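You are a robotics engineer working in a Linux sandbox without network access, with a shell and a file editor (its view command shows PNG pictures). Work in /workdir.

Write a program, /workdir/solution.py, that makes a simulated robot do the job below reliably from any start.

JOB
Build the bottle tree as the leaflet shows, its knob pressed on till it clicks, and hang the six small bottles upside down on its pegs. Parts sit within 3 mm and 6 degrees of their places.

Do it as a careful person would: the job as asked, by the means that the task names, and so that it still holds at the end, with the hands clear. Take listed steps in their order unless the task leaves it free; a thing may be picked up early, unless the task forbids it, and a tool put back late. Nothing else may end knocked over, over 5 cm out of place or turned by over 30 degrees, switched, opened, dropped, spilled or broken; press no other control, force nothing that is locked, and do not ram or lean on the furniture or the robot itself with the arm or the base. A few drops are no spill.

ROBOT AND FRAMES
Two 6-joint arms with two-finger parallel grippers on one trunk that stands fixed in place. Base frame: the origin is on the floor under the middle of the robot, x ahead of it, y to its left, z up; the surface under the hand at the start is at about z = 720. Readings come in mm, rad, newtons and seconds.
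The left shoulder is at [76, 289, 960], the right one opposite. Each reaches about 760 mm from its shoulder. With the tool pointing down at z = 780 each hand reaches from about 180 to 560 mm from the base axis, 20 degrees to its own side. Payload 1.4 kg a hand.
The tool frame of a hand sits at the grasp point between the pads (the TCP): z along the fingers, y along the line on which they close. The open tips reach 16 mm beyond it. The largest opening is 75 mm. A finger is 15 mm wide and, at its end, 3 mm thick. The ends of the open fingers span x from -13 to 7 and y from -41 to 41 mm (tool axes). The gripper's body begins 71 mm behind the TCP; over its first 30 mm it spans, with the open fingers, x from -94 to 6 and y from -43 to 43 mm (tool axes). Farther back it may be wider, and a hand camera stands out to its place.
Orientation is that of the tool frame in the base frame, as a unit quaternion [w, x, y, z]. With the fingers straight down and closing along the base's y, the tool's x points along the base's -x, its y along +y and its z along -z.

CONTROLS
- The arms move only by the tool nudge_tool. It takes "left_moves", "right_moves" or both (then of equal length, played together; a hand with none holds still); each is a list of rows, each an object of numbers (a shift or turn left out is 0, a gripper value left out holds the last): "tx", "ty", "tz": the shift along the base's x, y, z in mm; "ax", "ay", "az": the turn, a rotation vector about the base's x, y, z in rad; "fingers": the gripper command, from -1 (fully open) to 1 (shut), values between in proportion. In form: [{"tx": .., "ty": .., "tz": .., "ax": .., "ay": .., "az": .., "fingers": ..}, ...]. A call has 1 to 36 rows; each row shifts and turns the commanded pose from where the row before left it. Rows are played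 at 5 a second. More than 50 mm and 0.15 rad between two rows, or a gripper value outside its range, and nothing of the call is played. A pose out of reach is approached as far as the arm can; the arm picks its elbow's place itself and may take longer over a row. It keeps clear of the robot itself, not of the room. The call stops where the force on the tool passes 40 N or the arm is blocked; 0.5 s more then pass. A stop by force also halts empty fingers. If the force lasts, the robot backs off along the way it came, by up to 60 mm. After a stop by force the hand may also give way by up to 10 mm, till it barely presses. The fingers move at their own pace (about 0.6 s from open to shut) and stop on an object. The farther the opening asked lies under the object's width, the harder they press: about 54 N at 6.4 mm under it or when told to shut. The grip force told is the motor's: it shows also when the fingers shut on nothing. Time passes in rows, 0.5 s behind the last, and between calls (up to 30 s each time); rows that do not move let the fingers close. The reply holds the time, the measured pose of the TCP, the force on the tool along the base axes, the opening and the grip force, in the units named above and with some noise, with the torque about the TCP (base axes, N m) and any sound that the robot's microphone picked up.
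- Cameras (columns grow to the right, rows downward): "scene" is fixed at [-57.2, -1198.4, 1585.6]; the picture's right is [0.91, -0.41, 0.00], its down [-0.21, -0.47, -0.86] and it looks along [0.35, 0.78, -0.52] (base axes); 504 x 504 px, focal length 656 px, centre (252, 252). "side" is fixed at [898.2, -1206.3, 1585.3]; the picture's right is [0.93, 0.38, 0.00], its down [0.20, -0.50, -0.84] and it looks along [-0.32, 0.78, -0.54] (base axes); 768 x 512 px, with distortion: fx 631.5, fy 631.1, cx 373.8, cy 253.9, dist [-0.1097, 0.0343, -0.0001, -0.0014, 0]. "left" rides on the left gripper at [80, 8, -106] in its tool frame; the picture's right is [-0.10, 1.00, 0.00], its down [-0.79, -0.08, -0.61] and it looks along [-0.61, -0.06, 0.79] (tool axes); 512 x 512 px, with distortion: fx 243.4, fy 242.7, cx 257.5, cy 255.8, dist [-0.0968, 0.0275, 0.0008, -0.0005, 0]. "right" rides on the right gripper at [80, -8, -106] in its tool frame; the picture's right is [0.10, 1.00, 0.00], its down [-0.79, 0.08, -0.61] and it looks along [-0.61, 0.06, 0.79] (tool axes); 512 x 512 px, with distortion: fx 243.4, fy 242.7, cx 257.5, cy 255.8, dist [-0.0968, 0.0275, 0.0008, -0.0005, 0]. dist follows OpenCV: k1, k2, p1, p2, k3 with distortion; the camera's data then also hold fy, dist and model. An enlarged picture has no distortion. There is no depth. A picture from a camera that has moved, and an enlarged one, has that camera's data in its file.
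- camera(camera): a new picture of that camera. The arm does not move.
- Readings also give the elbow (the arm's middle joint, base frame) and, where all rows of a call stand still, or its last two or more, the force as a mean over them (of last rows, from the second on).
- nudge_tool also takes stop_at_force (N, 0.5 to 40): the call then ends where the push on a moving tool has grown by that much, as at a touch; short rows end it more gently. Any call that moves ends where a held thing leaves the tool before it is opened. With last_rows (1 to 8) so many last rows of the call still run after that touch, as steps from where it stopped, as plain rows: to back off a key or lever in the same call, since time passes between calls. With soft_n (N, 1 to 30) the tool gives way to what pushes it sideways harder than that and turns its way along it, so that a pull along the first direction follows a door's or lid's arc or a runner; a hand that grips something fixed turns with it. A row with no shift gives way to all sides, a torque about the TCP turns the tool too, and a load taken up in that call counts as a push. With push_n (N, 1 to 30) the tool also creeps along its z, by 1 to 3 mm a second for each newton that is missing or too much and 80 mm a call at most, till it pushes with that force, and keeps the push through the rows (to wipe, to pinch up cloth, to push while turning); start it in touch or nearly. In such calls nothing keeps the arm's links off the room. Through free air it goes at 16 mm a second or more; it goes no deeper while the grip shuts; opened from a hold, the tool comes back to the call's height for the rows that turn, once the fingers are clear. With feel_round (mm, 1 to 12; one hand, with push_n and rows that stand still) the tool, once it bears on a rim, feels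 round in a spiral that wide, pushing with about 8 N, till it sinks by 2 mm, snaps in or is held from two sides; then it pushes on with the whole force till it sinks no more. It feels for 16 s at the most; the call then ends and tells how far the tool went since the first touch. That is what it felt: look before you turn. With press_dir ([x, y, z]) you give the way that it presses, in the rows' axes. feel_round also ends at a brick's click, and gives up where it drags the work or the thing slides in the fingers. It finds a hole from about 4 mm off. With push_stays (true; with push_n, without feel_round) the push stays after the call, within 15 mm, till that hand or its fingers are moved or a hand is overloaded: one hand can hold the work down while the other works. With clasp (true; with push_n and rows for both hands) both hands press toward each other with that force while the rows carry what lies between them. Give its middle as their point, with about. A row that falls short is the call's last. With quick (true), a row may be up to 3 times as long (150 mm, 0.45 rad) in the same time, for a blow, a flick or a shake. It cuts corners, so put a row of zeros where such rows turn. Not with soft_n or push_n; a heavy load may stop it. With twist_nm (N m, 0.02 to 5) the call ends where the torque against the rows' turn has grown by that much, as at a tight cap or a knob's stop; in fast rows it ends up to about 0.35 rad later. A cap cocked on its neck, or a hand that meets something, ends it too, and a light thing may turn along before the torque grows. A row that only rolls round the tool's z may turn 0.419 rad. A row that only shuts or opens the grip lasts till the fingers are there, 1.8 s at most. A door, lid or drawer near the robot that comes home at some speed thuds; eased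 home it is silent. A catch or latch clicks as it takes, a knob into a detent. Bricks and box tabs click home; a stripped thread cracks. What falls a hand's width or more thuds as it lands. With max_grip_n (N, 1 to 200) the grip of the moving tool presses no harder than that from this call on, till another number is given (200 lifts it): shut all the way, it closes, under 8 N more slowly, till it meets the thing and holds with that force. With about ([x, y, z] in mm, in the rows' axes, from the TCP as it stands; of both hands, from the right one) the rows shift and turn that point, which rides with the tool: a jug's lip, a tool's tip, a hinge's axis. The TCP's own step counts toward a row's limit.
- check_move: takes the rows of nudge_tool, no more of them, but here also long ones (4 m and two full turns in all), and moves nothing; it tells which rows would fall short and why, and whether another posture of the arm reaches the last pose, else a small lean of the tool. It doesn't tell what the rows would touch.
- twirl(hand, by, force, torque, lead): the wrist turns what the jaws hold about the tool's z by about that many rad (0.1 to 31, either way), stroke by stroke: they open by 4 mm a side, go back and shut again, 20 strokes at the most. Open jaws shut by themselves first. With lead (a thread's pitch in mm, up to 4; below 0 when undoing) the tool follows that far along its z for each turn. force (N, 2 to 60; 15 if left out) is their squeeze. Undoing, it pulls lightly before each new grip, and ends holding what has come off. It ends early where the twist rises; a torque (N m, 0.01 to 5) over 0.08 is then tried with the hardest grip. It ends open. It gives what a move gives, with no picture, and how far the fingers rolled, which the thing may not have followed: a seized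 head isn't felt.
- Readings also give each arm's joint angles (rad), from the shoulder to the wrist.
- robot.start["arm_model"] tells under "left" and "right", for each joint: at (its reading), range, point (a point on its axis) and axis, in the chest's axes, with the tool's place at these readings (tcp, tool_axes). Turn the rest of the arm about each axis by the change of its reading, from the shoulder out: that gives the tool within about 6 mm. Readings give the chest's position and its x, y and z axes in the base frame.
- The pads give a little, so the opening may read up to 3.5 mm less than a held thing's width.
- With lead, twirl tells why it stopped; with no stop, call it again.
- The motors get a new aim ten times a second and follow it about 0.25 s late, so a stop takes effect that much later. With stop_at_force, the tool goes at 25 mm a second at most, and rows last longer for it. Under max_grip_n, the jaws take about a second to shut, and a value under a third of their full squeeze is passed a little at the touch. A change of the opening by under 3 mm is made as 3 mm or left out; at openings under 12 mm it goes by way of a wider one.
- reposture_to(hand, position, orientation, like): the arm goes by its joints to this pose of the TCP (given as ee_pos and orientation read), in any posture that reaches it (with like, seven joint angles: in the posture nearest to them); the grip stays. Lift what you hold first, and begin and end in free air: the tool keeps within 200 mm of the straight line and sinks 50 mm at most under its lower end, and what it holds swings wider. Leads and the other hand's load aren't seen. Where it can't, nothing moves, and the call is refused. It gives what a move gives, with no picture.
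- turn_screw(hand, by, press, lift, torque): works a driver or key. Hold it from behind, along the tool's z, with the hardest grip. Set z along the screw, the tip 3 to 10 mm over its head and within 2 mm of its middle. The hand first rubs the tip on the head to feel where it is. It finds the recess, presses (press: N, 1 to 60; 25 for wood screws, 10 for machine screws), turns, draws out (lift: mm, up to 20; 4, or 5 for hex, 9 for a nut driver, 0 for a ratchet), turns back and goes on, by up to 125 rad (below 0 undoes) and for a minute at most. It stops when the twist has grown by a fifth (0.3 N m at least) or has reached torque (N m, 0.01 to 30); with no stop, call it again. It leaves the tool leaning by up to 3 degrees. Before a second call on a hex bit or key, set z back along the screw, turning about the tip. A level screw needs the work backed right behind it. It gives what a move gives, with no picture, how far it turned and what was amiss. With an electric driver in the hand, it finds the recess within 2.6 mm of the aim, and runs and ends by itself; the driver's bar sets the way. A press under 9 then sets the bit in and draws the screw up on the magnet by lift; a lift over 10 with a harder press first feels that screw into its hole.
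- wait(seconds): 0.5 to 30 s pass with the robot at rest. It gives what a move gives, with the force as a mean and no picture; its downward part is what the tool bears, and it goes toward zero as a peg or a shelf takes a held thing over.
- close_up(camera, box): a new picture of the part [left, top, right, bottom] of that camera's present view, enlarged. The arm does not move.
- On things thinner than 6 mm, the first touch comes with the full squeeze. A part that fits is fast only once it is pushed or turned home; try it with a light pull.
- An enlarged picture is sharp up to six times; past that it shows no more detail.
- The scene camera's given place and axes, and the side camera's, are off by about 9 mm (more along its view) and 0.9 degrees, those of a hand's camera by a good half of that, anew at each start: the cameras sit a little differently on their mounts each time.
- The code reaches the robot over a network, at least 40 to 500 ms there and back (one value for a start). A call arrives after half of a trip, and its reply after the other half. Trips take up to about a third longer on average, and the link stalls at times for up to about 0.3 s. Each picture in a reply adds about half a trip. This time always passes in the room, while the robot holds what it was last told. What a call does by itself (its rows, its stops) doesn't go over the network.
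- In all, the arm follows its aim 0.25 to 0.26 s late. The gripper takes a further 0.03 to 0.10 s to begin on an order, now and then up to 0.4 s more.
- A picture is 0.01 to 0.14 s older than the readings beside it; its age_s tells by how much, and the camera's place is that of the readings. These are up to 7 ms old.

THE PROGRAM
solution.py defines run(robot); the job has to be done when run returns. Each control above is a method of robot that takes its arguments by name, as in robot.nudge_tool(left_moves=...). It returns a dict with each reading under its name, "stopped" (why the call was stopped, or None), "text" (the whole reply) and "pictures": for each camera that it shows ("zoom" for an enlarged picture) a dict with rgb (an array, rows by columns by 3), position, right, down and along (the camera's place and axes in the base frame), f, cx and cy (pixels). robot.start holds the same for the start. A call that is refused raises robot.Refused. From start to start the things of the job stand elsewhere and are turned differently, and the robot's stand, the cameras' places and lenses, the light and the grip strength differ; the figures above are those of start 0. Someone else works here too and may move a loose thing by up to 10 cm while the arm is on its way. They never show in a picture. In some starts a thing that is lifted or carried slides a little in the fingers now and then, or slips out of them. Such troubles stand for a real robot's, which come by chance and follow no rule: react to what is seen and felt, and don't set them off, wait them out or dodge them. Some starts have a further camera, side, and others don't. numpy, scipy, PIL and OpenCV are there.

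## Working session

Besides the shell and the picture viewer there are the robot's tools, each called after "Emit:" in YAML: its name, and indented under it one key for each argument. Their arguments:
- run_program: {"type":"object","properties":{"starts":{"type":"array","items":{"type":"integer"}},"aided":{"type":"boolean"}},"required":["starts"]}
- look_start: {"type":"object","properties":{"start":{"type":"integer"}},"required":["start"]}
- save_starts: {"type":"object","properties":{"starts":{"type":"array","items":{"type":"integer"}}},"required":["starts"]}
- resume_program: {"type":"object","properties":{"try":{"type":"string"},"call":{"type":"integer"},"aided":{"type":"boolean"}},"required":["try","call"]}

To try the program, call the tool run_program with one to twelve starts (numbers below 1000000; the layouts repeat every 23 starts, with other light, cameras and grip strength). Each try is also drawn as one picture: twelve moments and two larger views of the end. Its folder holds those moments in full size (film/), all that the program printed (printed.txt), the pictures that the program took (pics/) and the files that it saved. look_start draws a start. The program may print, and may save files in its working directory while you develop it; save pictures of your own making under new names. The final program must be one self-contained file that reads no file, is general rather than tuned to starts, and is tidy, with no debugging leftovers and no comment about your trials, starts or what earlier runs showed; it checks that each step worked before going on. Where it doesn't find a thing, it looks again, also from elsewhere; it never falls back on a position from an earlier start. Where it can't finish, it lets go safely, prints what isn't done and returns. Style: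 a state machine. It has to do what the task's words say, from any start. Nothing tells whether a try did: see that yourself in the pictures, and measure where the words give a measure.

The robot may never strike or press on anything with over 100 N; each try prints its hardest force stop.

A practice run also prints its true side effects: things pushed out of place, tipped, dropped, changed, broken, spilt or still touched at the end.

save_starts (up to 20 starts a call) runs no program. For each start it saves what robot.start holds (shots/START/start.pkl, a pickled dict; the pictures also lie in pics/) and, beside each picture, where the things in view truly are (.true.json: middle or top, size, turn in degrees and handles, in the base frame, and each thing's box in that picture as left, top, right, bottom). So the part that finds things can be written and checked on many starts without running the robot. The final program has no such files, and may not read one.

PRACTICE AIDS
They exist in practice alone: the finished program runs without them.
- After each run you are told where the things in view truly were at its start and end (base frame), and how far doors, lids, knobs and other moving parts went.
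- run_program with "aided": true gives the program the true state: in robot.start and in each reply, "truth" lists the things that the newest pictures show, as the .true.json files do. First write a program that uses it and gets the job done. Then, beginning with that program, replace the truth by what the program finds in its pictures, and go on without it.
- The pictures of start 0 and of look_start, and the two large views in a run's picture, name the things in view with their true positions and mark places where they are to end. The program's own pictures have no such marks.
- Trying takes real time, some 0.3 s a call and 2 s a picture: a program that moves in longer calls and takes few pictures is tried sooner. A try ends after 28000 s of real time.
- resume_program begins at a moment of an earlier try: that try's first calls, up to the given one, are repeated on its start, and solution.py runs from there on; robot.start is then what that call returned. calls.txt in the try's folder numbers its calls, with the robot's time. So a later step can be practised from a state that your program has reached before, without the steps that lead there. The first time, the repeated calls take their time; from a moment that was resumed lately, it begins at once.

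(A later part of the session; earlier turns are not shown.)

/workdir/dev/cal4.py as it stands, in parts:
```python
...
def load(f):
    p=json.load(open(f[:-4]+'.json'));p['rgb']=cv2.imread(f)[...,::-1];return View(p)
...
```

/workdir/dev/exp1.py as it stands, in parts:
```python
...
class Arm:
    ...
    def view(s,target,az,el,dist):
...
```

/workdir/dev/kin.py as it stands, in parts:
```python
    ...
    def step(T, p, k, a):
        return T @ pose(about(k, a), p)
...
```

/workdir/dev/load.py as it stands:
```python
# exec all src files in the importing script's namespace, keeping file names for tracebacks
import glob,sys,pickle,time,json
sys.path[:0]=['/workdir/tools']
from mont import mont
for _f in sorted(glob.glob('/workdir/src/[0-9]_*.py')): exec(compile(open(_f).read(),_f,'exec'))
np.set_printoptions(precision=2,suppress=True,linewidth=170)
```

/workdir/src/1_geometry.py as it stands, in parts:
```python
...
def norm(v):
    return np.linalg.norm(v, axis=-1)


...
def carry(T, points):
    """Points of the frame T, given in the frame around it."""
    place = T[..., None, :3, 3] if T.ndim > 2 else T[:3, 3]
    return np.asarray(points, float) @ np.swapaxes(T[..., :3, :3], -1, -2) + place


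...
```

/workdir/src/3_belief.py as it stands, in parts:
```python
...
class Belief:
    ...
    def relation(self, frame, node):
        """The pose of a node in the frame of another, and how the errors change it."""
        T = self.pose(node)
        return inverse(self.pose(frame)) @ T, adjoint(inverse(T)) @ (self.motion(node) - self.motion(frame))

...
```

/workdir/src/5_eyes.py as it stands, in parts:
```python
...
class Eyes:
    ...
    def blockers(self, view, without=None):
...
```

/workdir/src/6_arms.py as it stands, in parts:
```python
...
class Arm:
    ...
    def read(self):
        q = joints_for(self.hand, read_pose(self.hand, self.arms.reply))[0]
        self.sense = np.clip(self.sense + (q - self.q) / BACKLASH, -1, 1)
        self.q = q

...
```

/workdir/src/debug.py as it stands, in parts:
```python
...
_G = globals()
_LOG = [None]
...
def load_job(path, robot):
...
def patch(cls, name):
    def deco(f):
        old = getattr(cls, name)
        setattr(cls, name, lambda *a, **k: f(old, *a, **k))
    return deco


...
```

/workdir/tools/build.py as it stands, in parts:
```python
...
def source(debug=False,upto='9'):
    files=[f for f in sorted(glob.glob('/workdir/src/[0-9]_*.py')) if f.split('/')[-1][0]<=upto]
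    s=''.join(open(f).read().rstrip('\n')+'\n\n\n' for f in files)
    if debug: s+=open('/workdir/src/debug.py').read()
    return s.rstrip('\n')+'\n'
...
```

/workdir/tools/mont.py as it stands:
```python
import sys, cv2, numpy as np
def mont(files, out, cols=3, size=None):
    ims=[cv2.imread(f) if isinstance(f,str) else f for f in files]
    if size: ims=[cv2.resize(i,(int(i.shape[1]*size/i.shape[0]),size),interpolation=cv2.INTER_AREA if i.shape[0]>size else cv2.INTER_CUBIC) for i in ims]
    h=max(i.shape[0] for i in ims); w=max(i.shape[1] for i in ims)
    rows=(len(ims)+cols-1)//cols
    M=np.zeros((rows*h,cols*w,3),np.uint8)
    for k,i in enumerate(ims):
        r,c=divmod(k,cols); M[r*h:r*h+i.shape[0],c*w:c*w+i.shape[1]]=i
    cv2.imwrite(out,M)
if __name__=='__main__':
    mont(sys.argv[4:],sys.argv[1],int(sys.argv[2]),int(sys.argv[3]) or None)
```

View /workdir/runs/012_start0/film.png

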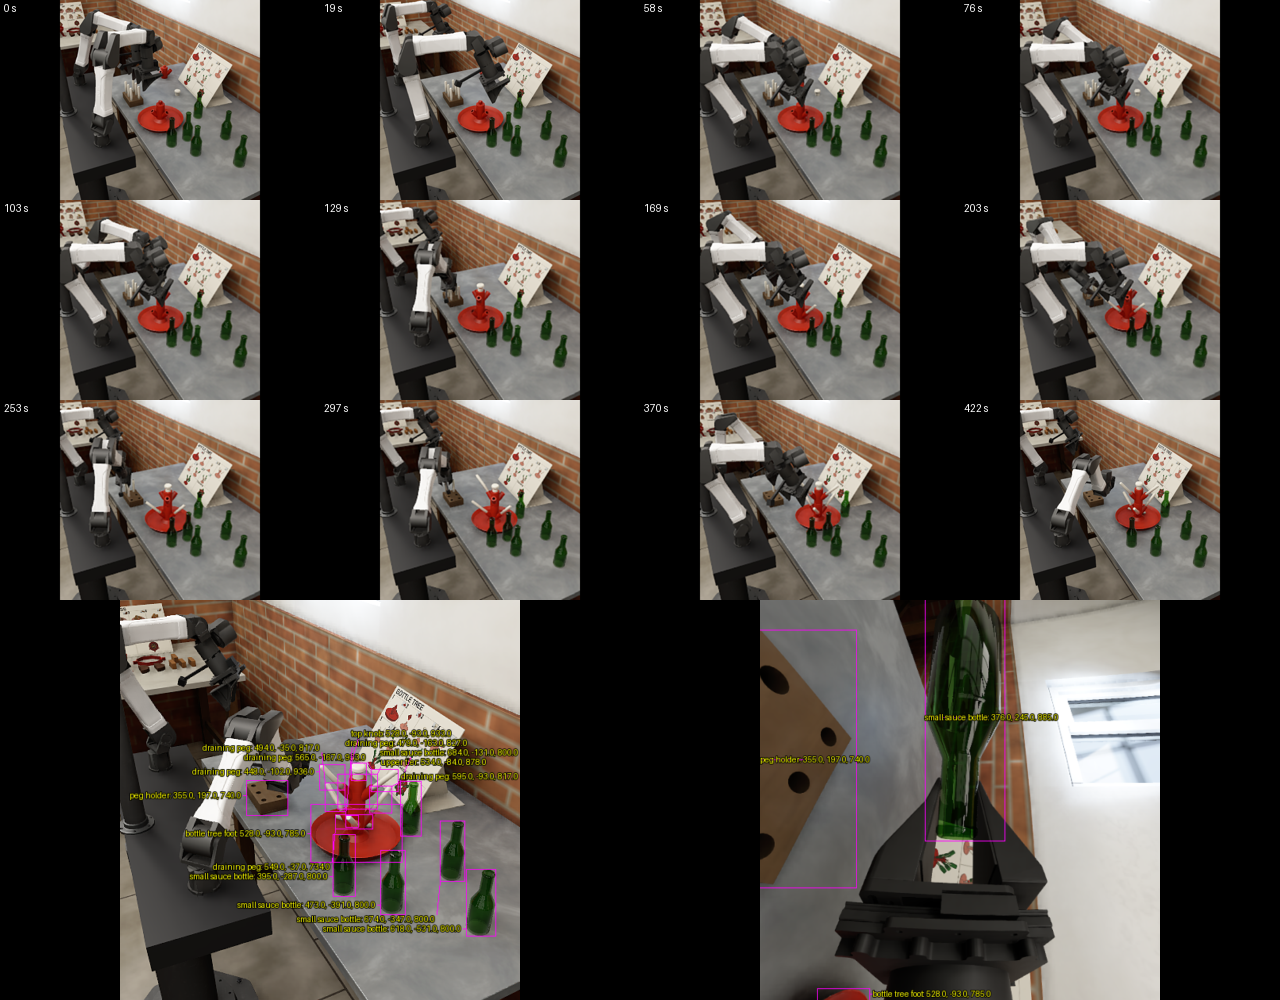

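```bash
cd /workdir/runs/012_start0 && sed -n '126,$p' log.txt | sed -E 's/ bott[0-9]:q[0-9.]+(s[0-9]+)?(d[0-9]+)?//g; s/ w[0-9.]+ g[0-9.]+//' | grep -v "choose\|^  File\|^    " | cut -c1-170 | head -175
```

```text
  #95 t192 nudge l5 p[336.2 -67.3 862.5] F[-4.6  0.9  8.4]
  gap [ 5.6 -4.6 28.2 -0.1 -0.8 -0.4]
  #96 t195 nudge l8 p[355.1 -78.  858.3] F[-8.7  6.   7.2]
  gap [ 23.3 -18.3  13.3  -3.1  -3.8   1. ]
  #97 t198 nudge l10 p[367.3 -79.4 856.3] F[-2.8  3.4  4.2]
  gap [ 33.7 -19.1   4.3  -3.5  -5.2   2.1]
  #98 t199 nudge l2 p[367.8 -79.5 857.2] F[-2.5  1.5  2.1]
  #99 t201 nudge l1 p[367.8 -79.6 857.2] F[-0.8  1.5 -0.7]
  #100 t203 nudge l7 p[330.2 -41.8 902.3] F[ 3.8 -4.3 -1.6]
  #101 look left f243 foot0:q0.70s22d40e(9,2,-0) tier0:q0.90d39 knob0:q0.82d40 peg0:q0.91s9d31
== fetch @101 t203 cpu30 left peg2
  #102 t210 nudge l19 p[346.1 199.1 878.4] F[ 5.2 -3.6 -0.3]
  #103 look left f243 foot0:q0.90e(9,3,0) hold0:q0.99 tier0:q0.82 knob0:q0.77 peg2:q0.93 peg3:q1.00 peg4:q0.69 peg5:q1.00
  #104 t213 nudge l8 p[379.4 202.1 813.8] F[-5.8  0.7  0.9]
  #105 look left f513 hold0:q0.99 peg2:q0.96
  trim [1.6 0.5 0.5 0.  0.2 0.4] -> [1.6 0.5 0.5 0.  0.2 0.4]
  #106 t215 nudge l1 p[382.1 201.3 814.1] F[-3.9  0.3  0.5]
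  #107 t218 nudge l7 p[382.6 201.2 870.2] F[-0.4  0.4 -4.7]
== fit @107 t218 cpu30 
  #108 t221 nudge l10 p[529.2  31.2 887. ] F[-11.4   2.6  -1.8]
  #109 look left f243 foot0:q0.92e(9,3,0) tier0:q0.82 knob0:q0.66 peg2:q0.85d233e(10,2,-1)
  #110 look right f1398 foot0:q0.86s14e(10,3,0) tier0:q0.90 peg0:q0.88d2 peg1:q0.96
  #111 t225 nudge l7 p[522.7  14.3 869.8] F[-8.8  3.3 -0.4]
  #112 look left f759 foot0:q0.96e(10,3,0) tier0:q0.91 peg2:q0.99e(9,1,-1)
  #113 t227 nudge l2 p[519.7  16.6 868.8] F[-5.6  1.2 -1.4]
  #114 t229 nudge l2 p[519.2  17.3 868.3] F[-1.9  0.  -0.2]
  #115 t230 nudge l2 p[518.9  14.6 866.7] F[-2.3  1.  -0.7]
  trim [-1.1 -3.   3.3 -0.8  0.3  0. ] -> [-0.5  0.7 -0.3 -0.4  0.4  5.8]
  #116 look left f769 foot0:q0.96e(9,3,0) tier0:q0.93 peg2:q0.97e(10,2,-1)
  #117 t233 nudge l6 p[518.3   6.5 857.5] F[1.5 0.8 2. ]
  gap [-0.6 -2.  21.2 -0.3  0.3  0.3]
  #118 t235 nudge l7 p[514.   -1.4 845.1] F[2.4 1.4 5.7]
  gap [-0.8 -2.2  5.9 -0.6  0.4  0.8]
  #119 t238 nudge l10 p[509.1 -15.9 837.3] F[-2.5 -0.5  2. ]
  gap [-9.1 -2.4 -9.5 -0.4  1.2 -0.4]
  #120 t240 nudge l2 p[509.1 -17.1 838.3] F[ 3.  -2.   1.7]
  #121 t241 nudge l1 p[509.  -17.2 838.4] F[ 3.9 -1.7 -0.1]
  #122 t244 nudge l7 p[495.9  28.7 884.8] F[ 8.  -3.6 -0.5]
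  #123 look left f243 foot0:q0.86d14e(10,4,0) tier0:q0.84s8d14 knob0:q0.61d14 peg0:q0.94s12d11 peg2:q1.00d14
== fetch @123 t244 cpu32 right peg3
  #124 t248 nudge l13 p[ 296.7  328.4 1021.9] F[ 3.3 -0.9  2.2]
  #125 t253 nudge r17 p[304.8 145.7 855.5] F[-2.9 -6.1  0.8]
  #126 look right f243 hold0:q0.98s10 peg3:q0.67 peg4:q0.73 peg5:q0.62
  #127 t256 nudge r7 p[338.2 190.9 816.9] F[-3.7 -7.8  1.8]
  #128 look right f436 hold0:q0.99s30 peg3:q0.99s18
  #129 t259 nudge r2 p[337.8 188.5 816. ] F[-0.5 -0.6 -1. ]
  trim [-2.7  0.4 -1.2 -0.1 -0.6 -0.3] -> [-0.4 -0.3 -2.   0.2 -0.1 -0.2]
  #130 t260 nudge r1 p[337.3 187.6 815.3] F[-2.2 -1.4  0.8]
  #131 t262 nudge r7 p[336.6 186.1 861. ] F[-0.3 -1.3 -4.3]
== fit @131 t262 cpu33 
  #132 t265 nudge r9 p[406.    4.  990.4] F[4.9 5.9 0.8]
  #133 look right f243 foot0:q0.98e(11,4,-0) hold0:q0.96 tier0:q0.89s25 knob0:q0.69d2 peg2:q0.90 peg3:q0.94s11d255e(12,2,0) peg4:q0.88 peg5:q0.64
  #134 look left f1342 foot0:q0.95e(11,4,-0) tier0:q0.83 knob0:q0.86 peg0:q0.98s68 peg2:q0.86 peg3:q0.89d4e(10,3,3)
  #135 t270 nudge r8 p[417.2 -11.7 962.8] F[1.8 4.1 2.3]
  #136 look right f575 foot0:q0.90e(11,4,-0) tier0:q0.83s13 knob0:q0.88 peg2:q0.93 peg3:q0.93d3e(10,3,2)
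  #137 t272 nudge r2 p[417.6 -12.3 963.7] F[ 0.3  0.3 -0.5]
  #138 t274 nudge r2 p[417.9 -12.8 963.9] F[0.3 1.2 0.2]
  trim [ 1.2 -1.7  0.7 -0.8  0.9  0. ] -> [ 0.6 -0.4  0.5  0.6  0.4 -2.9]
  #139 look right f581 foot0:q0.90e(11,4,-0) tier0:q0.85s9 knob0:q0.95 peg2:q0.96 peg3:q0.91e(11,2,2)
  #140 t276 nudge r5 p[418.7 -19.1 958.5] F[1.8 5.3 2.4]
  gap [-0.5  0.4 25.3  0.  -0.3 -0.4]
  #141 t279 nudge r7 p[437.3 -19.2 953.2] F[-0.5  4.7  8.7]
  gap [  3.4 -22.   16.4  -4.   -1.3  -1.7]
  #142 t282 nudge r10 p[448.6 -28.7 951.2] F[-1.8 -0.1  5.4]
  gap [ -4.  -31.9   6.3  -4.7  -0.6  -3.2]
  #143 t283 nudge r2 p[450.3 -29.9 952.4] F[-1.   0.7  0.9]
  #144 t285 nudge r1 p[450.3 -29.9 952.5] F[-0.1  0.1 -0.1]
  #145 t287 nudge r7 p[ 404.   -45.5 1003.6] F[3.7 3.3 1.5]
  #146 look right f243 foot0:q0.89s17d37e(11,2,-0) hold0:q0.97 tier0:q0.90d38 knob0:q0.75d38 peg0:q1.00s54d36 peg3:q0.75s10d38 peg4:q0.64 peg5:q0.56
== fetch @146 t287 cpu35 right peg5
  #147 t292 nudge r11 p[324.  186.4 862. ] F[-4.9 -7.7  0.6]
  #148 look right f243 hold0:q0.98s13 peg4:q0.68 peg5:q0.87
  #149 t295 nudge r7 p[331.1 240.7 821.3] F[-6.2 -9.   0.3]
  #150 look right f444 hold0:q1.00s16 peg5:q0.92
  #151 t297 nudge r2 p[334.  241.7 818.7] F[-2.7 -4.6  1.5]
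  #152 t299 nudge r2 p[334.8 239.4 816.9] F[ 0.4  0.  -0.5]
  trim [-3.6  2.5 -3.2 -0.1 -0.2  0.1] -> [-0.5  0.  -0.3  0.6 -0.  -0.2]
  #153 t300 nudge r1 p[334.5 237.7 816. ] F[ 0.7 -1.   0.2]
  #154 t302 nudge r7 p[335.5 236.3 863.2] F[-1.3 -2.  -4. ]
== fit @154 t302 cpu36 
  #155 t308 nudge r22 p[ 431.3 -215.   968.3] F[-4.9 -0.4 -0.5]
  #156 look right f243 foot0:q0.92e(12,4,-0) tier0:q0.79 knob0:q0.63 peg1:q0.98d3 peg5:q0.94d477e(13,3,-0)
  #157 look left f1302 foot0:q1.00e(12,4,-0) tier0:q0.85 knob0:q0.70 peg0:q0.32s25 peg3:q0.56 peg5:q0.77d7e(13,1,0)
  #158 t312 nudge r7 p[ 442.1 -193.5  953.3] F[ 0.6 -0.9  2.9]
  #159 look right f582 foot0:q1.00e(12,4,-0) tier0:q0.68 knob0:q0.58 peg1:q1.00 peg5:q0.90d7e(10,2,3)
  #160 t315 nudge r2 p[ 446.  -201.5  955.4] F[-0.2  1.7 -2.6]
  #161 t316 nudge r2 p[ 444.9 -197.8  955.3] F[ 0.2  1.  -1.2]
  #162 t318 nudge r2 p[ 445.1 -199.1  955. ] F[ 0.2  1.  -0.6]
  trim [-2.3 -4.6  1.  -5.6 -1.9  0. ] -> [-0.5  0.4  3.3 -0.1 -0.6 -1.3]
  #163 look right f582 foot0:q0.89e(12,4,-0) tier0:q0.73 knob0:q0.51 peg1:q0.98 peg5:q0.90e(10,2,2)
  #164 t321 nudge r6 p[ 453.  -190.8  948. ] F[-8.5 -3.6  2.2]
  gap [ 2.8  2.3 24.1  0.1 -0.6  0.4]
  #165 t323 nudge r7 p[ 469.  -181.7  943.7] F[-2.2 -3.9  7.2]
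  gap [18.9  9.2 11.   1.1 -3.4  0.9]
  #166 t326 nudge r10 p[ 473.  -176.2  940.4] F[ 0.4 -1.5  2.3]
  gap [22.1 13.3  4.5  2.  -4.5  1.1]
  #167 t328 nudge r2 p[ 473.6 -176.5  941. ] F[ 0.6 -0.8 -0.1]
  #168 t329 nudge r1 p[ 473.6 -176.6  941. ] F[ 2.  -0.9 -1.2]
  #169 t332 nudge r7 p[ 411.2 -183.6  978.3] F[5.  0.3 1. ]
  #170 look right f243 foot0:q0.91s11d32e(11,4,-0) tier0:q0.79d32 knob0:q0.46d32 peg1:q0.98d36 peg3:q0.57s26d26 peg5:q0.92s11d26
== turn @170 t332 cpu38 left peg4
  #171 t336 nudge r11 p[474.1 -81.9 982.7] F[-5.1 -4.7 -3.6]
  #172 look right f243 foot0:q0.87e(11,4,-0) tier0:q0.85 knob0:q0.92 peg2:q0.74 peg3:q0.08 peg5:q0.90d6
  #173 t340 nudge r7 p[527.6 -95.6 940.3] F[-7.3 -4.  -1.5]
  #174 look right f766 tier0:q0.91 knob0:q0.84
  #175 t342 nudge r2 p[528.3 -97.2 936.5] F[-4.8 -3.3  0. ]
  trim [-2.3  1.5 -1.8 -0.5 -0.2  0.3] -> [ 0.2  0.2  1.8  0.3 -0.2 -0. ]
  #176 t344 nudge r1 p[528.6 -97.6 936.8] F[-4.4 -3.6 -0.1]
  #177 t349 nudge r19 p[531.7 -96.5 940.1] F[-7.9 -0.3 -0.2]
  #178 t350 nudge r2 p[530.3 -95.3 940.5] F[-3.1 -0.7 -0.1]
  #179 t352 nudge r2 p[530.3 -95.6 940.5] F[-1.8  1.  -0.6]
  #180 t353 nudge r1 p[530.3 -95.3 940.5] F[-4.   0.2 -0.9]
  #181 t355 nudge r7 p[ 514.8 -145.7  985. ] F[-0.9  1.5 -3.3]
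  #182 look right f243 foot0:q0.69d3e(11,3,-1) hold0:q1.00 tier0:q0.42d3 knob0:q0.80d3 peg2:q0.02d4 peg3:q0.09s12d5 peg4:q0.23 peg5:q0.07d3
== fetch @182 t355 cpu40 left peg4
  #183 t360 nudge r13 p[ 294.  -330.2 1020.3] F[ 2.6 -1.5  2.3]
  #184 t363 nudge l8 p[338.1 258.3 870.3] F[-0.4  2.4  2.8]
  #185 look left f243 foot0:q0.75e(11,3,-1) hold0:q0.99s13 tier0:q0.32 knob0:q0.56 peg0:q0.20 peg1:q0.16 peg2:q0.35 peg3:q0.55s9 peg4:q0.98 peg5:q0.27s10
  #186 t366 nudge l7 p[381.7 249.1 816.9] F[-4.7  3.   2.7]
  #187 look left f504 hold0:q1.00 peg4:q0.94
  #188 t368 nudge l2 p[377.6 248.2 814.9] F[ 1.1 -0.5 -1.9]
  trim [-3.   1.4 -0.2 -0.3 -0.8 -0.5] -> [ 1.   0.1 -0.2  0.2  0.1  0.1]
  #189 t370 nudge l1 p[377.2 248.2 814.7] F[ 1.2 -0.3 -0.2]
  #190 t372 nudge l7 p[380.  248.2 872.3] F[ 0.3  0.3 -4.5]
== fit @190 t372 cpu40 
  #191 t375 nudge l10 p[527.2  26.1 986. ] F[-8.6  3.8 -3.8]
  #192 look left f243 foot0:q0.81e(11,3,-1) tier0:q0.47 knob0:q0.90 peg0:q0.05 peg1:q0.08 peg3:q0.41 peg4:q0.87d307e(11,3,-0) peg5:q0.10
  #193 look right f1419 tier0:q0.33 knob0:q0.67 peg2:q0.08
  #194 t380 nudge l7 p[527.   12.4 968.8] F[-9.2  4.4 -3. ]
  #195 look left f780 foot0:q0.68e(11,3,-1) tier0:q0.49 knob0:q0.96 peg1:q0.04 peg4:q0.94e(11,5,-0)
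  #196 t382 nudge l2 p[526.3  13.3 968.3] F[-1.5  0.2 -1.3]
  trim [-1.3 -0.8  1.  -0.7  0.2  0.6] -> [ 0.2  0.2  0.5 -0.6 -0.4 -0.9]
  #197 look left f781 foot0:q0.66e(11,3,-1) tier0:q0.48 knob0:q0.95 peg1:q0.05 peg4:q0.93e(11,4,-0)
  #198 t385 nudge l5 p[526.1   3.6 957.8] F[-8.1  4.5 -1.7]
  gap [-0.6  1.1 20.3  0.2  0.2  0.3]
  #199 t387 nudge l7 p[526.2  -8.6 941.1] F[0.7 0.8 2.8]
  gap [-1.   1.6 -0.3  0.3  0.3  0.6]
  #200 t390 nudge l10 p[511.6 -11.6 895.3] F[-0.3 -0.2 -2.7]
  gap [ 33.3  14.3 -38.3   3.8  -3.2   2.9]
  #201 t392 nudge l2 p[510.9 -12.5 894.7] F[-1.   1.7 -0.5]
  #202 t393 nudge l1 p[510.7 -12.8 894.7] F[-2.1  0.9 -1. ]
  #203 t395 nudge l7 p[484.3  24.8 945.1] F[ 7.4 -4.1  0.7]
  #204 look left f243 foot0:q0.78e(11,4,-1) tier0:q0.53 knob0:q0.79 peg0:q0.00 peg1:q0.04d2 peg2:q0.01 peg3:q0.32s10 peg4:q0.23 peg5:q0.22s25d2
== fetch @204 t395 cpu43 right bott5
  #205 t400 nudge l13 p[ 294.   326.4 1019.4] F[ 3.2 -1.   1.9]
  #206 t403 nudge r10 p[ 433.4 -277.9  884.8] F[ 0.5 -1.   3.5]
  #207 look right f243 foot0:q0.43e(11,4,-1) tier0:q0.34 knob0:q0.89 peg0:q0.18 peg3:q0.04 peg4:q0.46s23d3 peg5:q0.41
  #208 t407 nudge r7 p[ 488.9 -280.8  841.1] F[-4.4  0.1  1.5]
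  #210 t409 nudge r2 p[ 491.6 -279.2  843.1] F[ 0.1 -1.  -0.9]
  trim [ 3.7 -1.   0.4  0.1  0.4  0.2] -> [ 0.4 -0.4  0.8 -0.  -0.3  0.2]
  #211 t410 nudge r1 p[ 493.6 -278.2  844.4] F[0.2 0.9 0.8]
  #212 t413 nudge r7 p[ 491.2 -278.5  896. ] F[-0.7 -0.3 -5.9]
== hand_over @212 t413 cpu43 
  #213 t422 nudge r30 p[411.1 195.  869.6] F[-4.5 -4.5  0.8]
Traceback (most recent call last):
<run_path>.Setback: the left hand cannot reach there
```

```bash
cd /workdir/runs/012_start0 && python ../../tools/mont.py ../../tmp/m1.png 3 0 ov/089.jpg ov/090.jpg ov/092.jpg ov/094.jpg ov/134.jpg ov/139.jpg
```

```text
(no output)
```

View /workdir/tmp/m1.png

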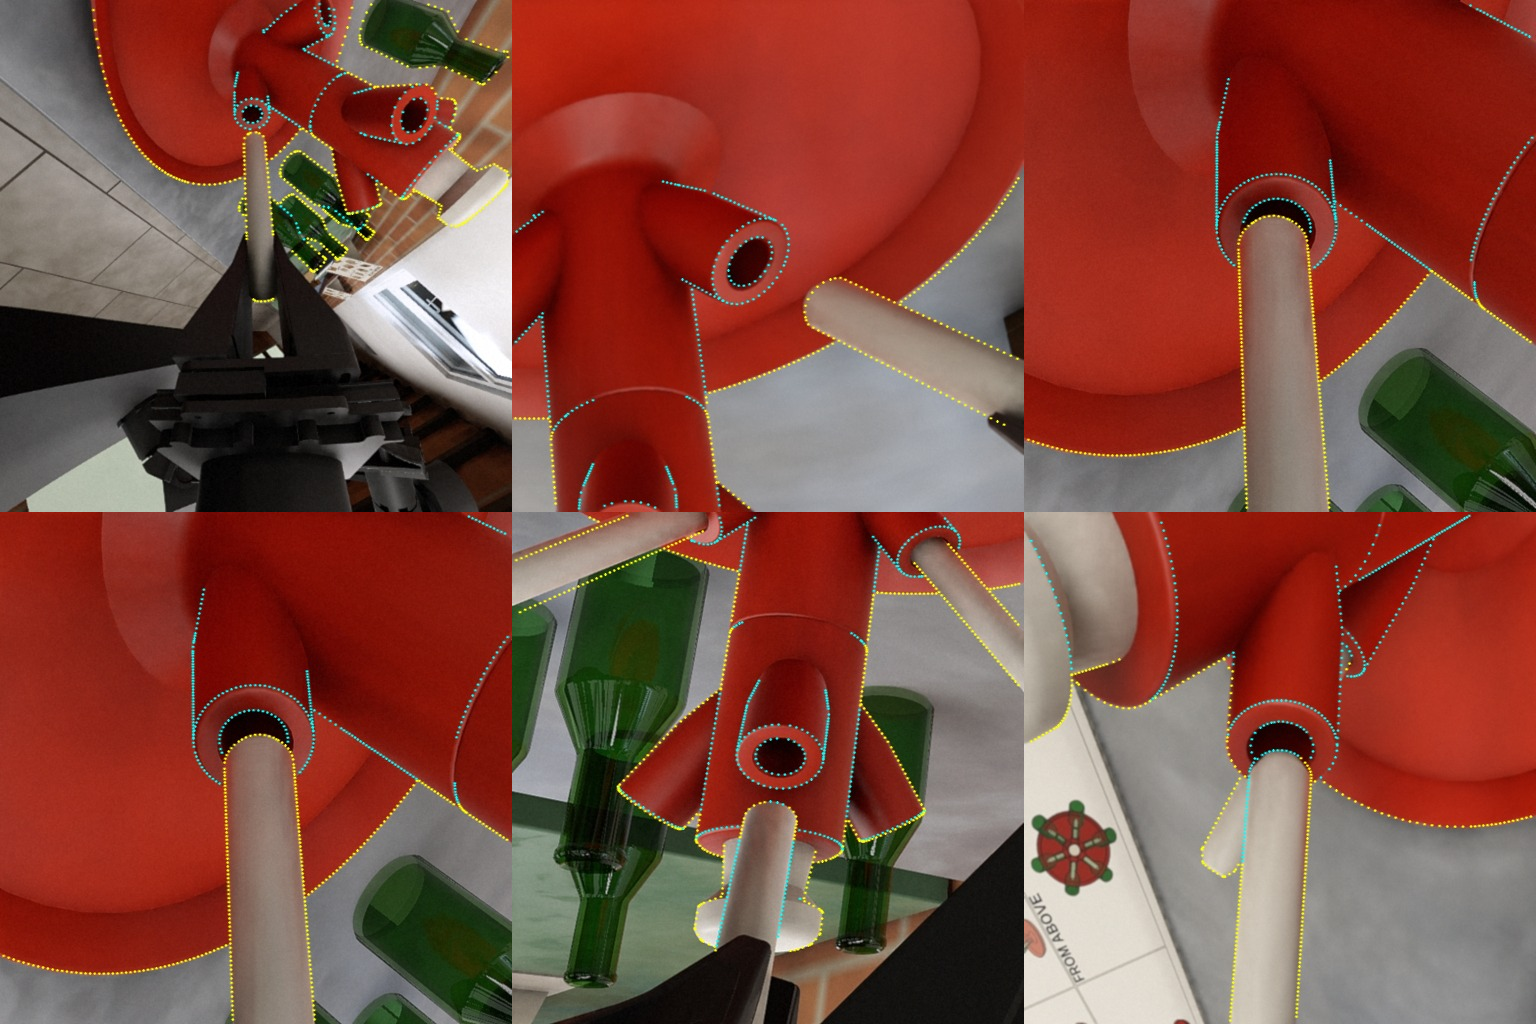

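```bash
cd /workdir/runs/012_start0 && ls pics | grep -E "^(090|092|069|110|157|193|134)" ; python - <<'E'
import cv2,sys,numpy as np
sys.path.append('/workdir/tools');from mont import mont
import glob
f=lambda n:cv2.imread(glob.glob(f'pics/{n}*.png')[0])
ims=[cv2.resize(f('090')[250:370,270:390],None,fx=4,fy=4,interpolation=cv2.INTER_CUBIC),cv2.resize(cv2.imread('ov/090.jpg')[250:370,270:390],None,fx=4,fy=4,interpolation=cv2.INTER_CUBIC),f('157')[:480,:480]]
mont(ims,'/workdir/tmp/m1.png',3)
E
```

```text
090_zoom.json
090_zoom.png
110_left.json
110_left.png
134_zoom.json
134_zoom.pngTraceback (most recent call last):
  File "<stdin>", line 5, in <module>
  File "<stdin>", line 4, in <lambda>
IndexError: list index out of range
```

View /workdir/tmp/m1.png

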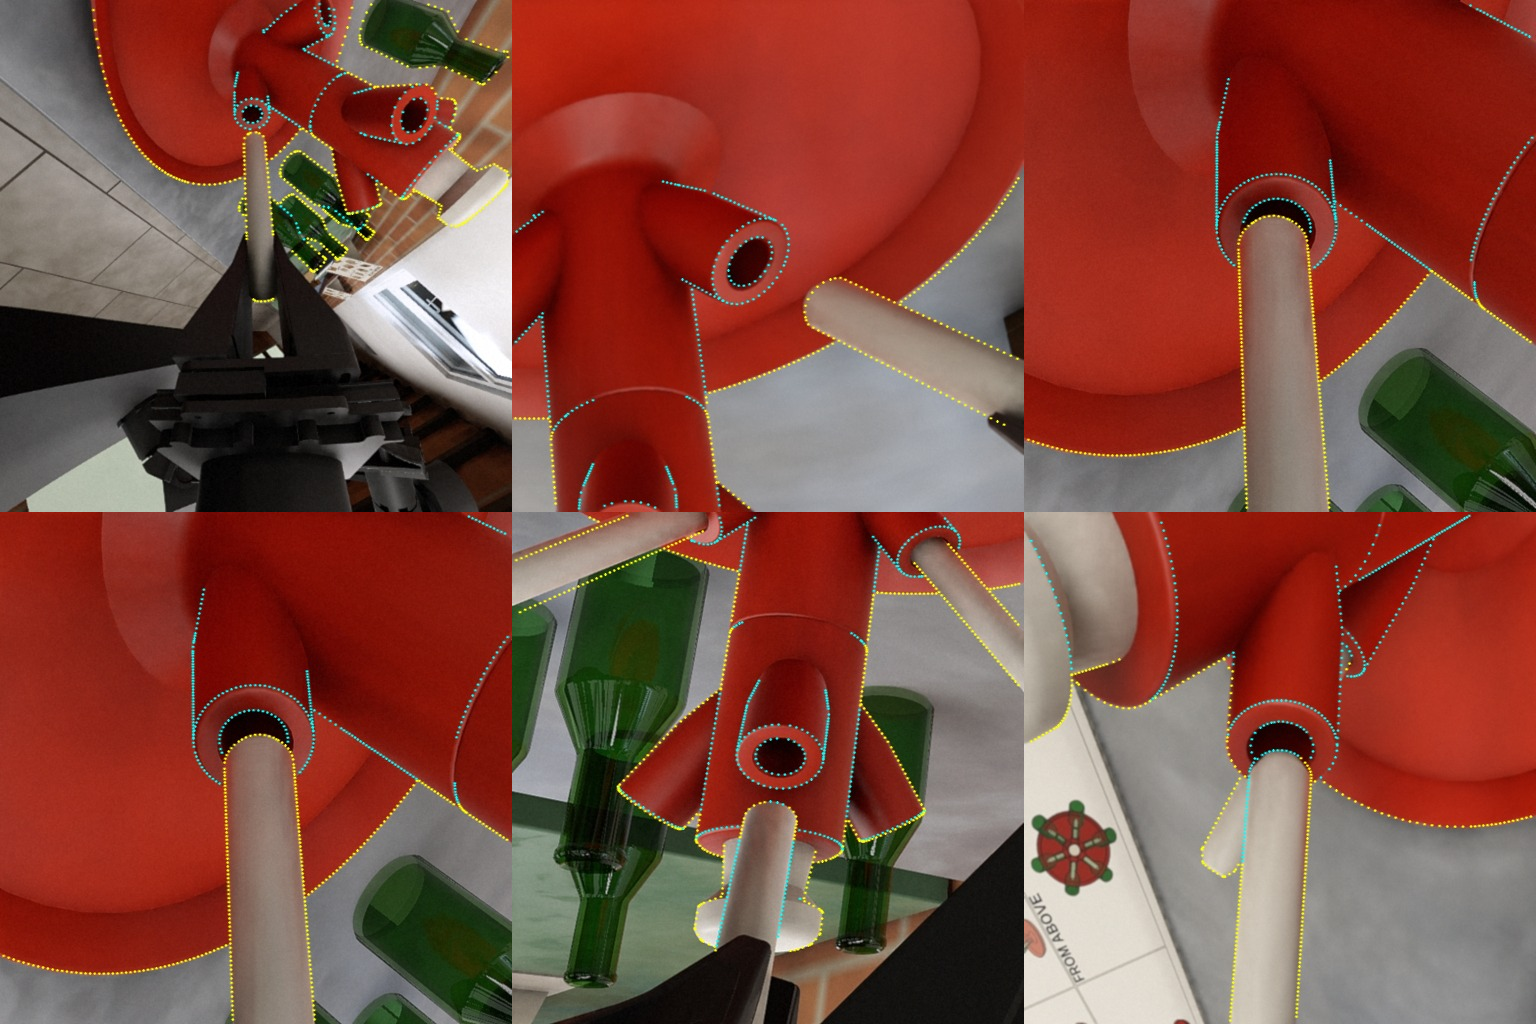

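```bash
cd /workdir/runs/012_start0 && ls pics/*.png | tr '\n' ' ' | sed 's/pics\///g; s/.png//g'; echo; ls ov | tr '\n' ' ' | sed 's/.jpg//g'; sed -n 15,45p calls.txt | tr '\n' ';'
```

```text
000_left 000_right 000_scene 000_side 003_left 004_right 008_left 009_right 013_left 014_right 015_scene 016_side 020_left 023_zoom 030_left 031_zoom 033_zoom 037_zoom 046_left 049_left 051_zoom 058_left 059_zoom 061_zoom 064_zoom 072_left 076_right 079_zoom 085_right 086_zoom 088_zoom 090_zoom 099_right 103_left 105_zoom 110_left 111_zoom 113_zoom 115_zoom 124_left 126_left 128_zoom 133_left 134_zoom 136_zoom 141_zoom 149_left 153_right 155_zoom 160_right 161_zoom 164_zoom 167_zoom 175_right 177_right 179_zoom 186_right 187_zoom 189_zoom 194_zoom 202_right 204_right 206_zoom 215_right 218_left 220_zoom 226_left 227_zoom 229_zoom 231_zoom 239_left 242_right 244_zoom 
017 024 025 027 030 037 039 041 046 047 049 051 058 061 063 068 069 071 073 080 083 085 089 090 092 094 101 103 105 109 110 112 116 123 126 128 133 134 136 139 146 148 150 156 157 159 163 170 172 174 182 185 187 192 193 195 197 204 207 15 39.4 s nudge_tool;16 42.8 s nudge_tool;17 43.3 s camera;18 46.1 s nudge_tool;19 46.6 s close_up;20 48.3 s nudge_tool;21 50.1 s nudge_tool;22 52.5 s nudge_tool;23 57.6 s nudge_tool;24 58.0 s camera;25 59.1 s close_up;26 61.9 s nudge_tool;27 62.4 s close_up;28 64.3 s nudge_tool;29 65.7 s nudge_tool;30 66.1 s close_up;31 68.4 s nudge_tool;32 70.3 s nudge_tool;33 73.3 s nudge_tool;34 74.7 s nudge_tool;35 76.0 s nudge_tool;36 78.5 s nudge_tool;37 78.9 s camera;38 83.0 s nudge_tool;39 83.4 s camera;40 86.3 s nudge_tool;41 86.7 s close_up;42 88.5 s nudge_tool;43 90.4 s nudge_tool;44 92.8 s nudge_tool;45 97.0 s nudge_tool;
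```

```bash
cd /workdir/dev && cat > replay.py <<'E'
from load import *
exec(compile(open('/workdir/src/debug.py').read(),'/workdir/src/debug.py','exec'))
import os
OVERLAYS=False
_LOG[0]=sys.stdout
def quiet(on=True): _LOG[0]=open(os.devnull,'w') if on else sys.stdout
class Done(Exception): pass
def replies(run):
    R=pickle.load(open(f'/workdir/runs/{run}/replies.pkl','rb'))
    files=[f for f in sorted(glob.glob(f'/workdir/runs/{run}/pics/*.png'),key=lambda f:int(os.path.basename(f).split('_')[0])) if not os.path.basename(f).startswith('000')]
    ns=[n for n in sorted(R) if n and isinstance(R[n],dict) and R[n]['pictures']]
    for n,f in zip(ns[::-1],files[::-1]): R[n]['file']=f
    return R
def raw(R,n): return cv2.imread(R[n]['file'])
def pic(R,n):
    (k,p),=R[n]['pictures'].items();return {**p,'rgb':raw(R,n)[...,::-1].copy()}
class Replay:
    class Refused(Exception): pass
    def __init__(s,run,n=0,until=10**6): s.R=replies(run);s.n=n;s.start=s.R[0];s.until=until;s.truth=None
    def __getattr__(s,name):
        def call(**kw):
            if s.n>=s.until or s.n+1 not in s.R: raise Done
            s.n+=1;r=s.R[s.n]
            if isinstance(r,tuple): raise s.Refused(r[1])
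            if r['call'][0]!=name: print('diverged at',s.n,name,r['call'][0]);raise Done
            if r['pictures']: r={**r,'pictures':{k:pic(s.R,s.n) for k in r['pictures']}};s.truth=r.get('truth')
            return r
        return call
def snaps(run): return sorted(int(os.path.basename(f)[:-4]) for f in glob.glob(f'/workdir/runs/{run}/snap/*.pkl'))
def job_at(run,n,go=True):
    """the job right before call n+1"""
    k=max(s for s in snaps(run) if s<=n);r=Replay(run,k,n);J=load_job(f'/workdir/runs/{run}/snap/{k:03d}.pkl',r)
    st=getattr(J,J.debug_state)
    try:
        while st and go and k<n: st=J.step(st) if hasattr(J,'step') else st()
    except Done: pass
    return J,r
E
cat > tmp_a.py <<'E'
from replay import *
R=replies('012_start0')
z=lambda im,k=4:cv2.resize(im,None,fx=k,fy=k,interpolation=cv2.INTER_CUBIC)
mont([z(raw(R,90)[250:370,270:390]),z(cv2.imread('../runs/012_start0/ov/090.jpg')[250:370,270:390]),raw(R,157)[:480,:480]],'/workdir/tmp/m1.png',3)
E
python tmp_a.py
```

```text
(no output)
```

View /workdir/tmp/m1.png

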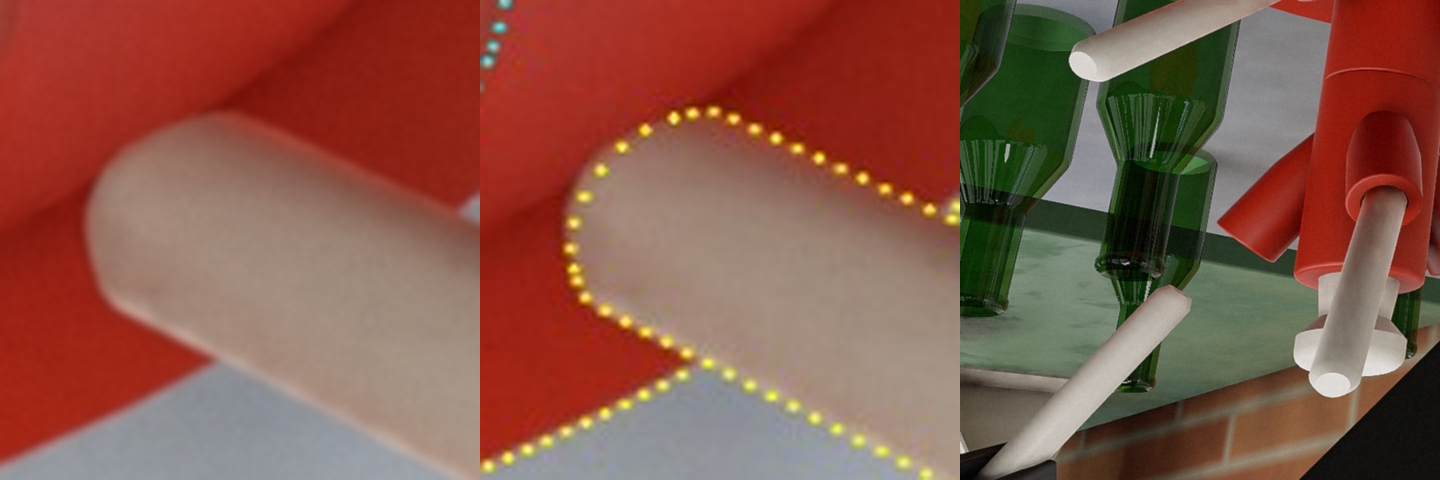

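```bash
cd /workdir/dev && cat > collect.py <<'E'
from replay import *
quiet()
out=[]
@patch(Eyes,'take_in')
def _t(old,self,view,body,fit):
    old(self,view,body,fit)
    T=self.belief.relation(self.cameras[view.camera],body)[0]
    if view.focal[0]/norm(carry(T,body.shape.middle))>1.2:
        out.append((view,body.shape,T,self.blockers(view,body),self.robot.n))
run=sys.argv[1]
r=Replay(run,snaps(run)[1]);J=load_job(f'/workdir/runs/{run}/snap/{r.n:03d}.pkl',r);st=getattr(J,J.debug_state)
try:
    while st: st=J.step(st) if hasattr(J,'step') else st()
except (Done,Setback) as e: print('end',r.n,e)
names={id(v):k for k,v in _G.items() if isinstance(v,(type,Shape))}
class P(pickle.Pickler):
    def persistent_id(s,o): return names.get(id(o))
P(open(f'/workdir/tmp/views_{run}.pkl','wb'),4).dump(out);print(len(out))
E
export OMP_NUM_THREADS=1 OPENBLAS_NUM_THREADS=1; (python collect.py 012_start0; python collect.py 012_start4) & (python collect.py 012_start6; python collect.py 012_start16); wait
```

```text
Traceback (most recent call last):
  File "/workdir/dev/collect.py", line 13, in <module>
    while st: st=J.step(st) if hasattr(J,'step') else st()
                                                      ~~^^
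  File "/workdir/src/8_job.py", line 274, in fit
    gap()
    ~~~^^
  File "/workdir/src/8_job.py", line 258, in gap
    log('  gap', miss * [1, 1, 1, 1 / DEG, 1 / DEG, 1 / DEG])
    ^^^
NameError: name 'log' is not defined
Traceback (most recent call last):
  File "/workdir/dev/collect.py", line 13, in <module>
    while st: st=J.step(st) if hasattr(J,'step') else st()
                                                      ~~^^
  File "/workdir/src/8_job.py", line 274, in fit
    gap()
    ~~~^^
  File "/workdir/src/8_job.py", line 258, in gap
    log('  gap', miss * [1, 1, 1, 1 / DEG, 1 / DEG, 1 / DEG])
    ^^^
NameError: name 'log' is not defined
Traceback (most recent call last):
  File "/workdir/dev/collect.py", line 13, in <module>
    while st: st=J.step(st) if hasattr(J,'step') else st()
                                                      ~~^^
  File "/workdir/src/8_job.py", line 274, in fit
    gap()
    ~~~^^
  File "/workdir/src/8_job.py", line 258, in gap
    log('  gap', miss * [1, 1, 1, 1 / DEG, 1 / DEG, 1 / DEG])
    ^^^
NameError: name 'log' is not defined
Traceback (most recent call last):
  File "/workdir/dev/collect.py", line 13, in <module>
    while st: st=J.step(st) if hasattr(J,'step') else st()
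                                                      ~~^^
  File "/workdir/src/8_job.py", line 274, in fit
    gap()
    ~~~^^
  File "/workdir/src/8_job.py", line 258, in gap
    log('  gap', miss * [1, 1, 1, 1 / DEG, 1 / DEG, 1 / DEG])
    ^^^
NameError: name 'log' is not defined
```

```bash
cd /workdir/dev && python - <<'E'
s=open('replay.py').read()
s=s.replace("""from load import *
exec(compile(open('/workdir/src/debug.py').read(),'/workdir/src/debug.py','exec'))
import os
OVERLAYS=False
""","""import load
exec(compile(open('/workdir/src/debug.py').read(),'/workdir/src/debug.py','exec'),load.__dict__)
load.OVERLAYS=False
from load import *
_LOG,_G=load._LOG,load._G
""")
open('replay.py','w').write(s)
E
sed -i 's/^quiet()/_G=load._G;quiet()/' collect.py
export OMP_NUM_THREADS=1 OPENBLAS_NUM_THREADS=1; (python collect.py 012_start0; python collect.py 012_start4) & (python collect.py 012_start6; python collect.py 012_start16); wait
```

```text
end 162 the peg is not where it was
79
end 213 the left hand cannot reach there
124
end 185 the knob is not where it was
75
end 179 the knob is not where it was
81
```

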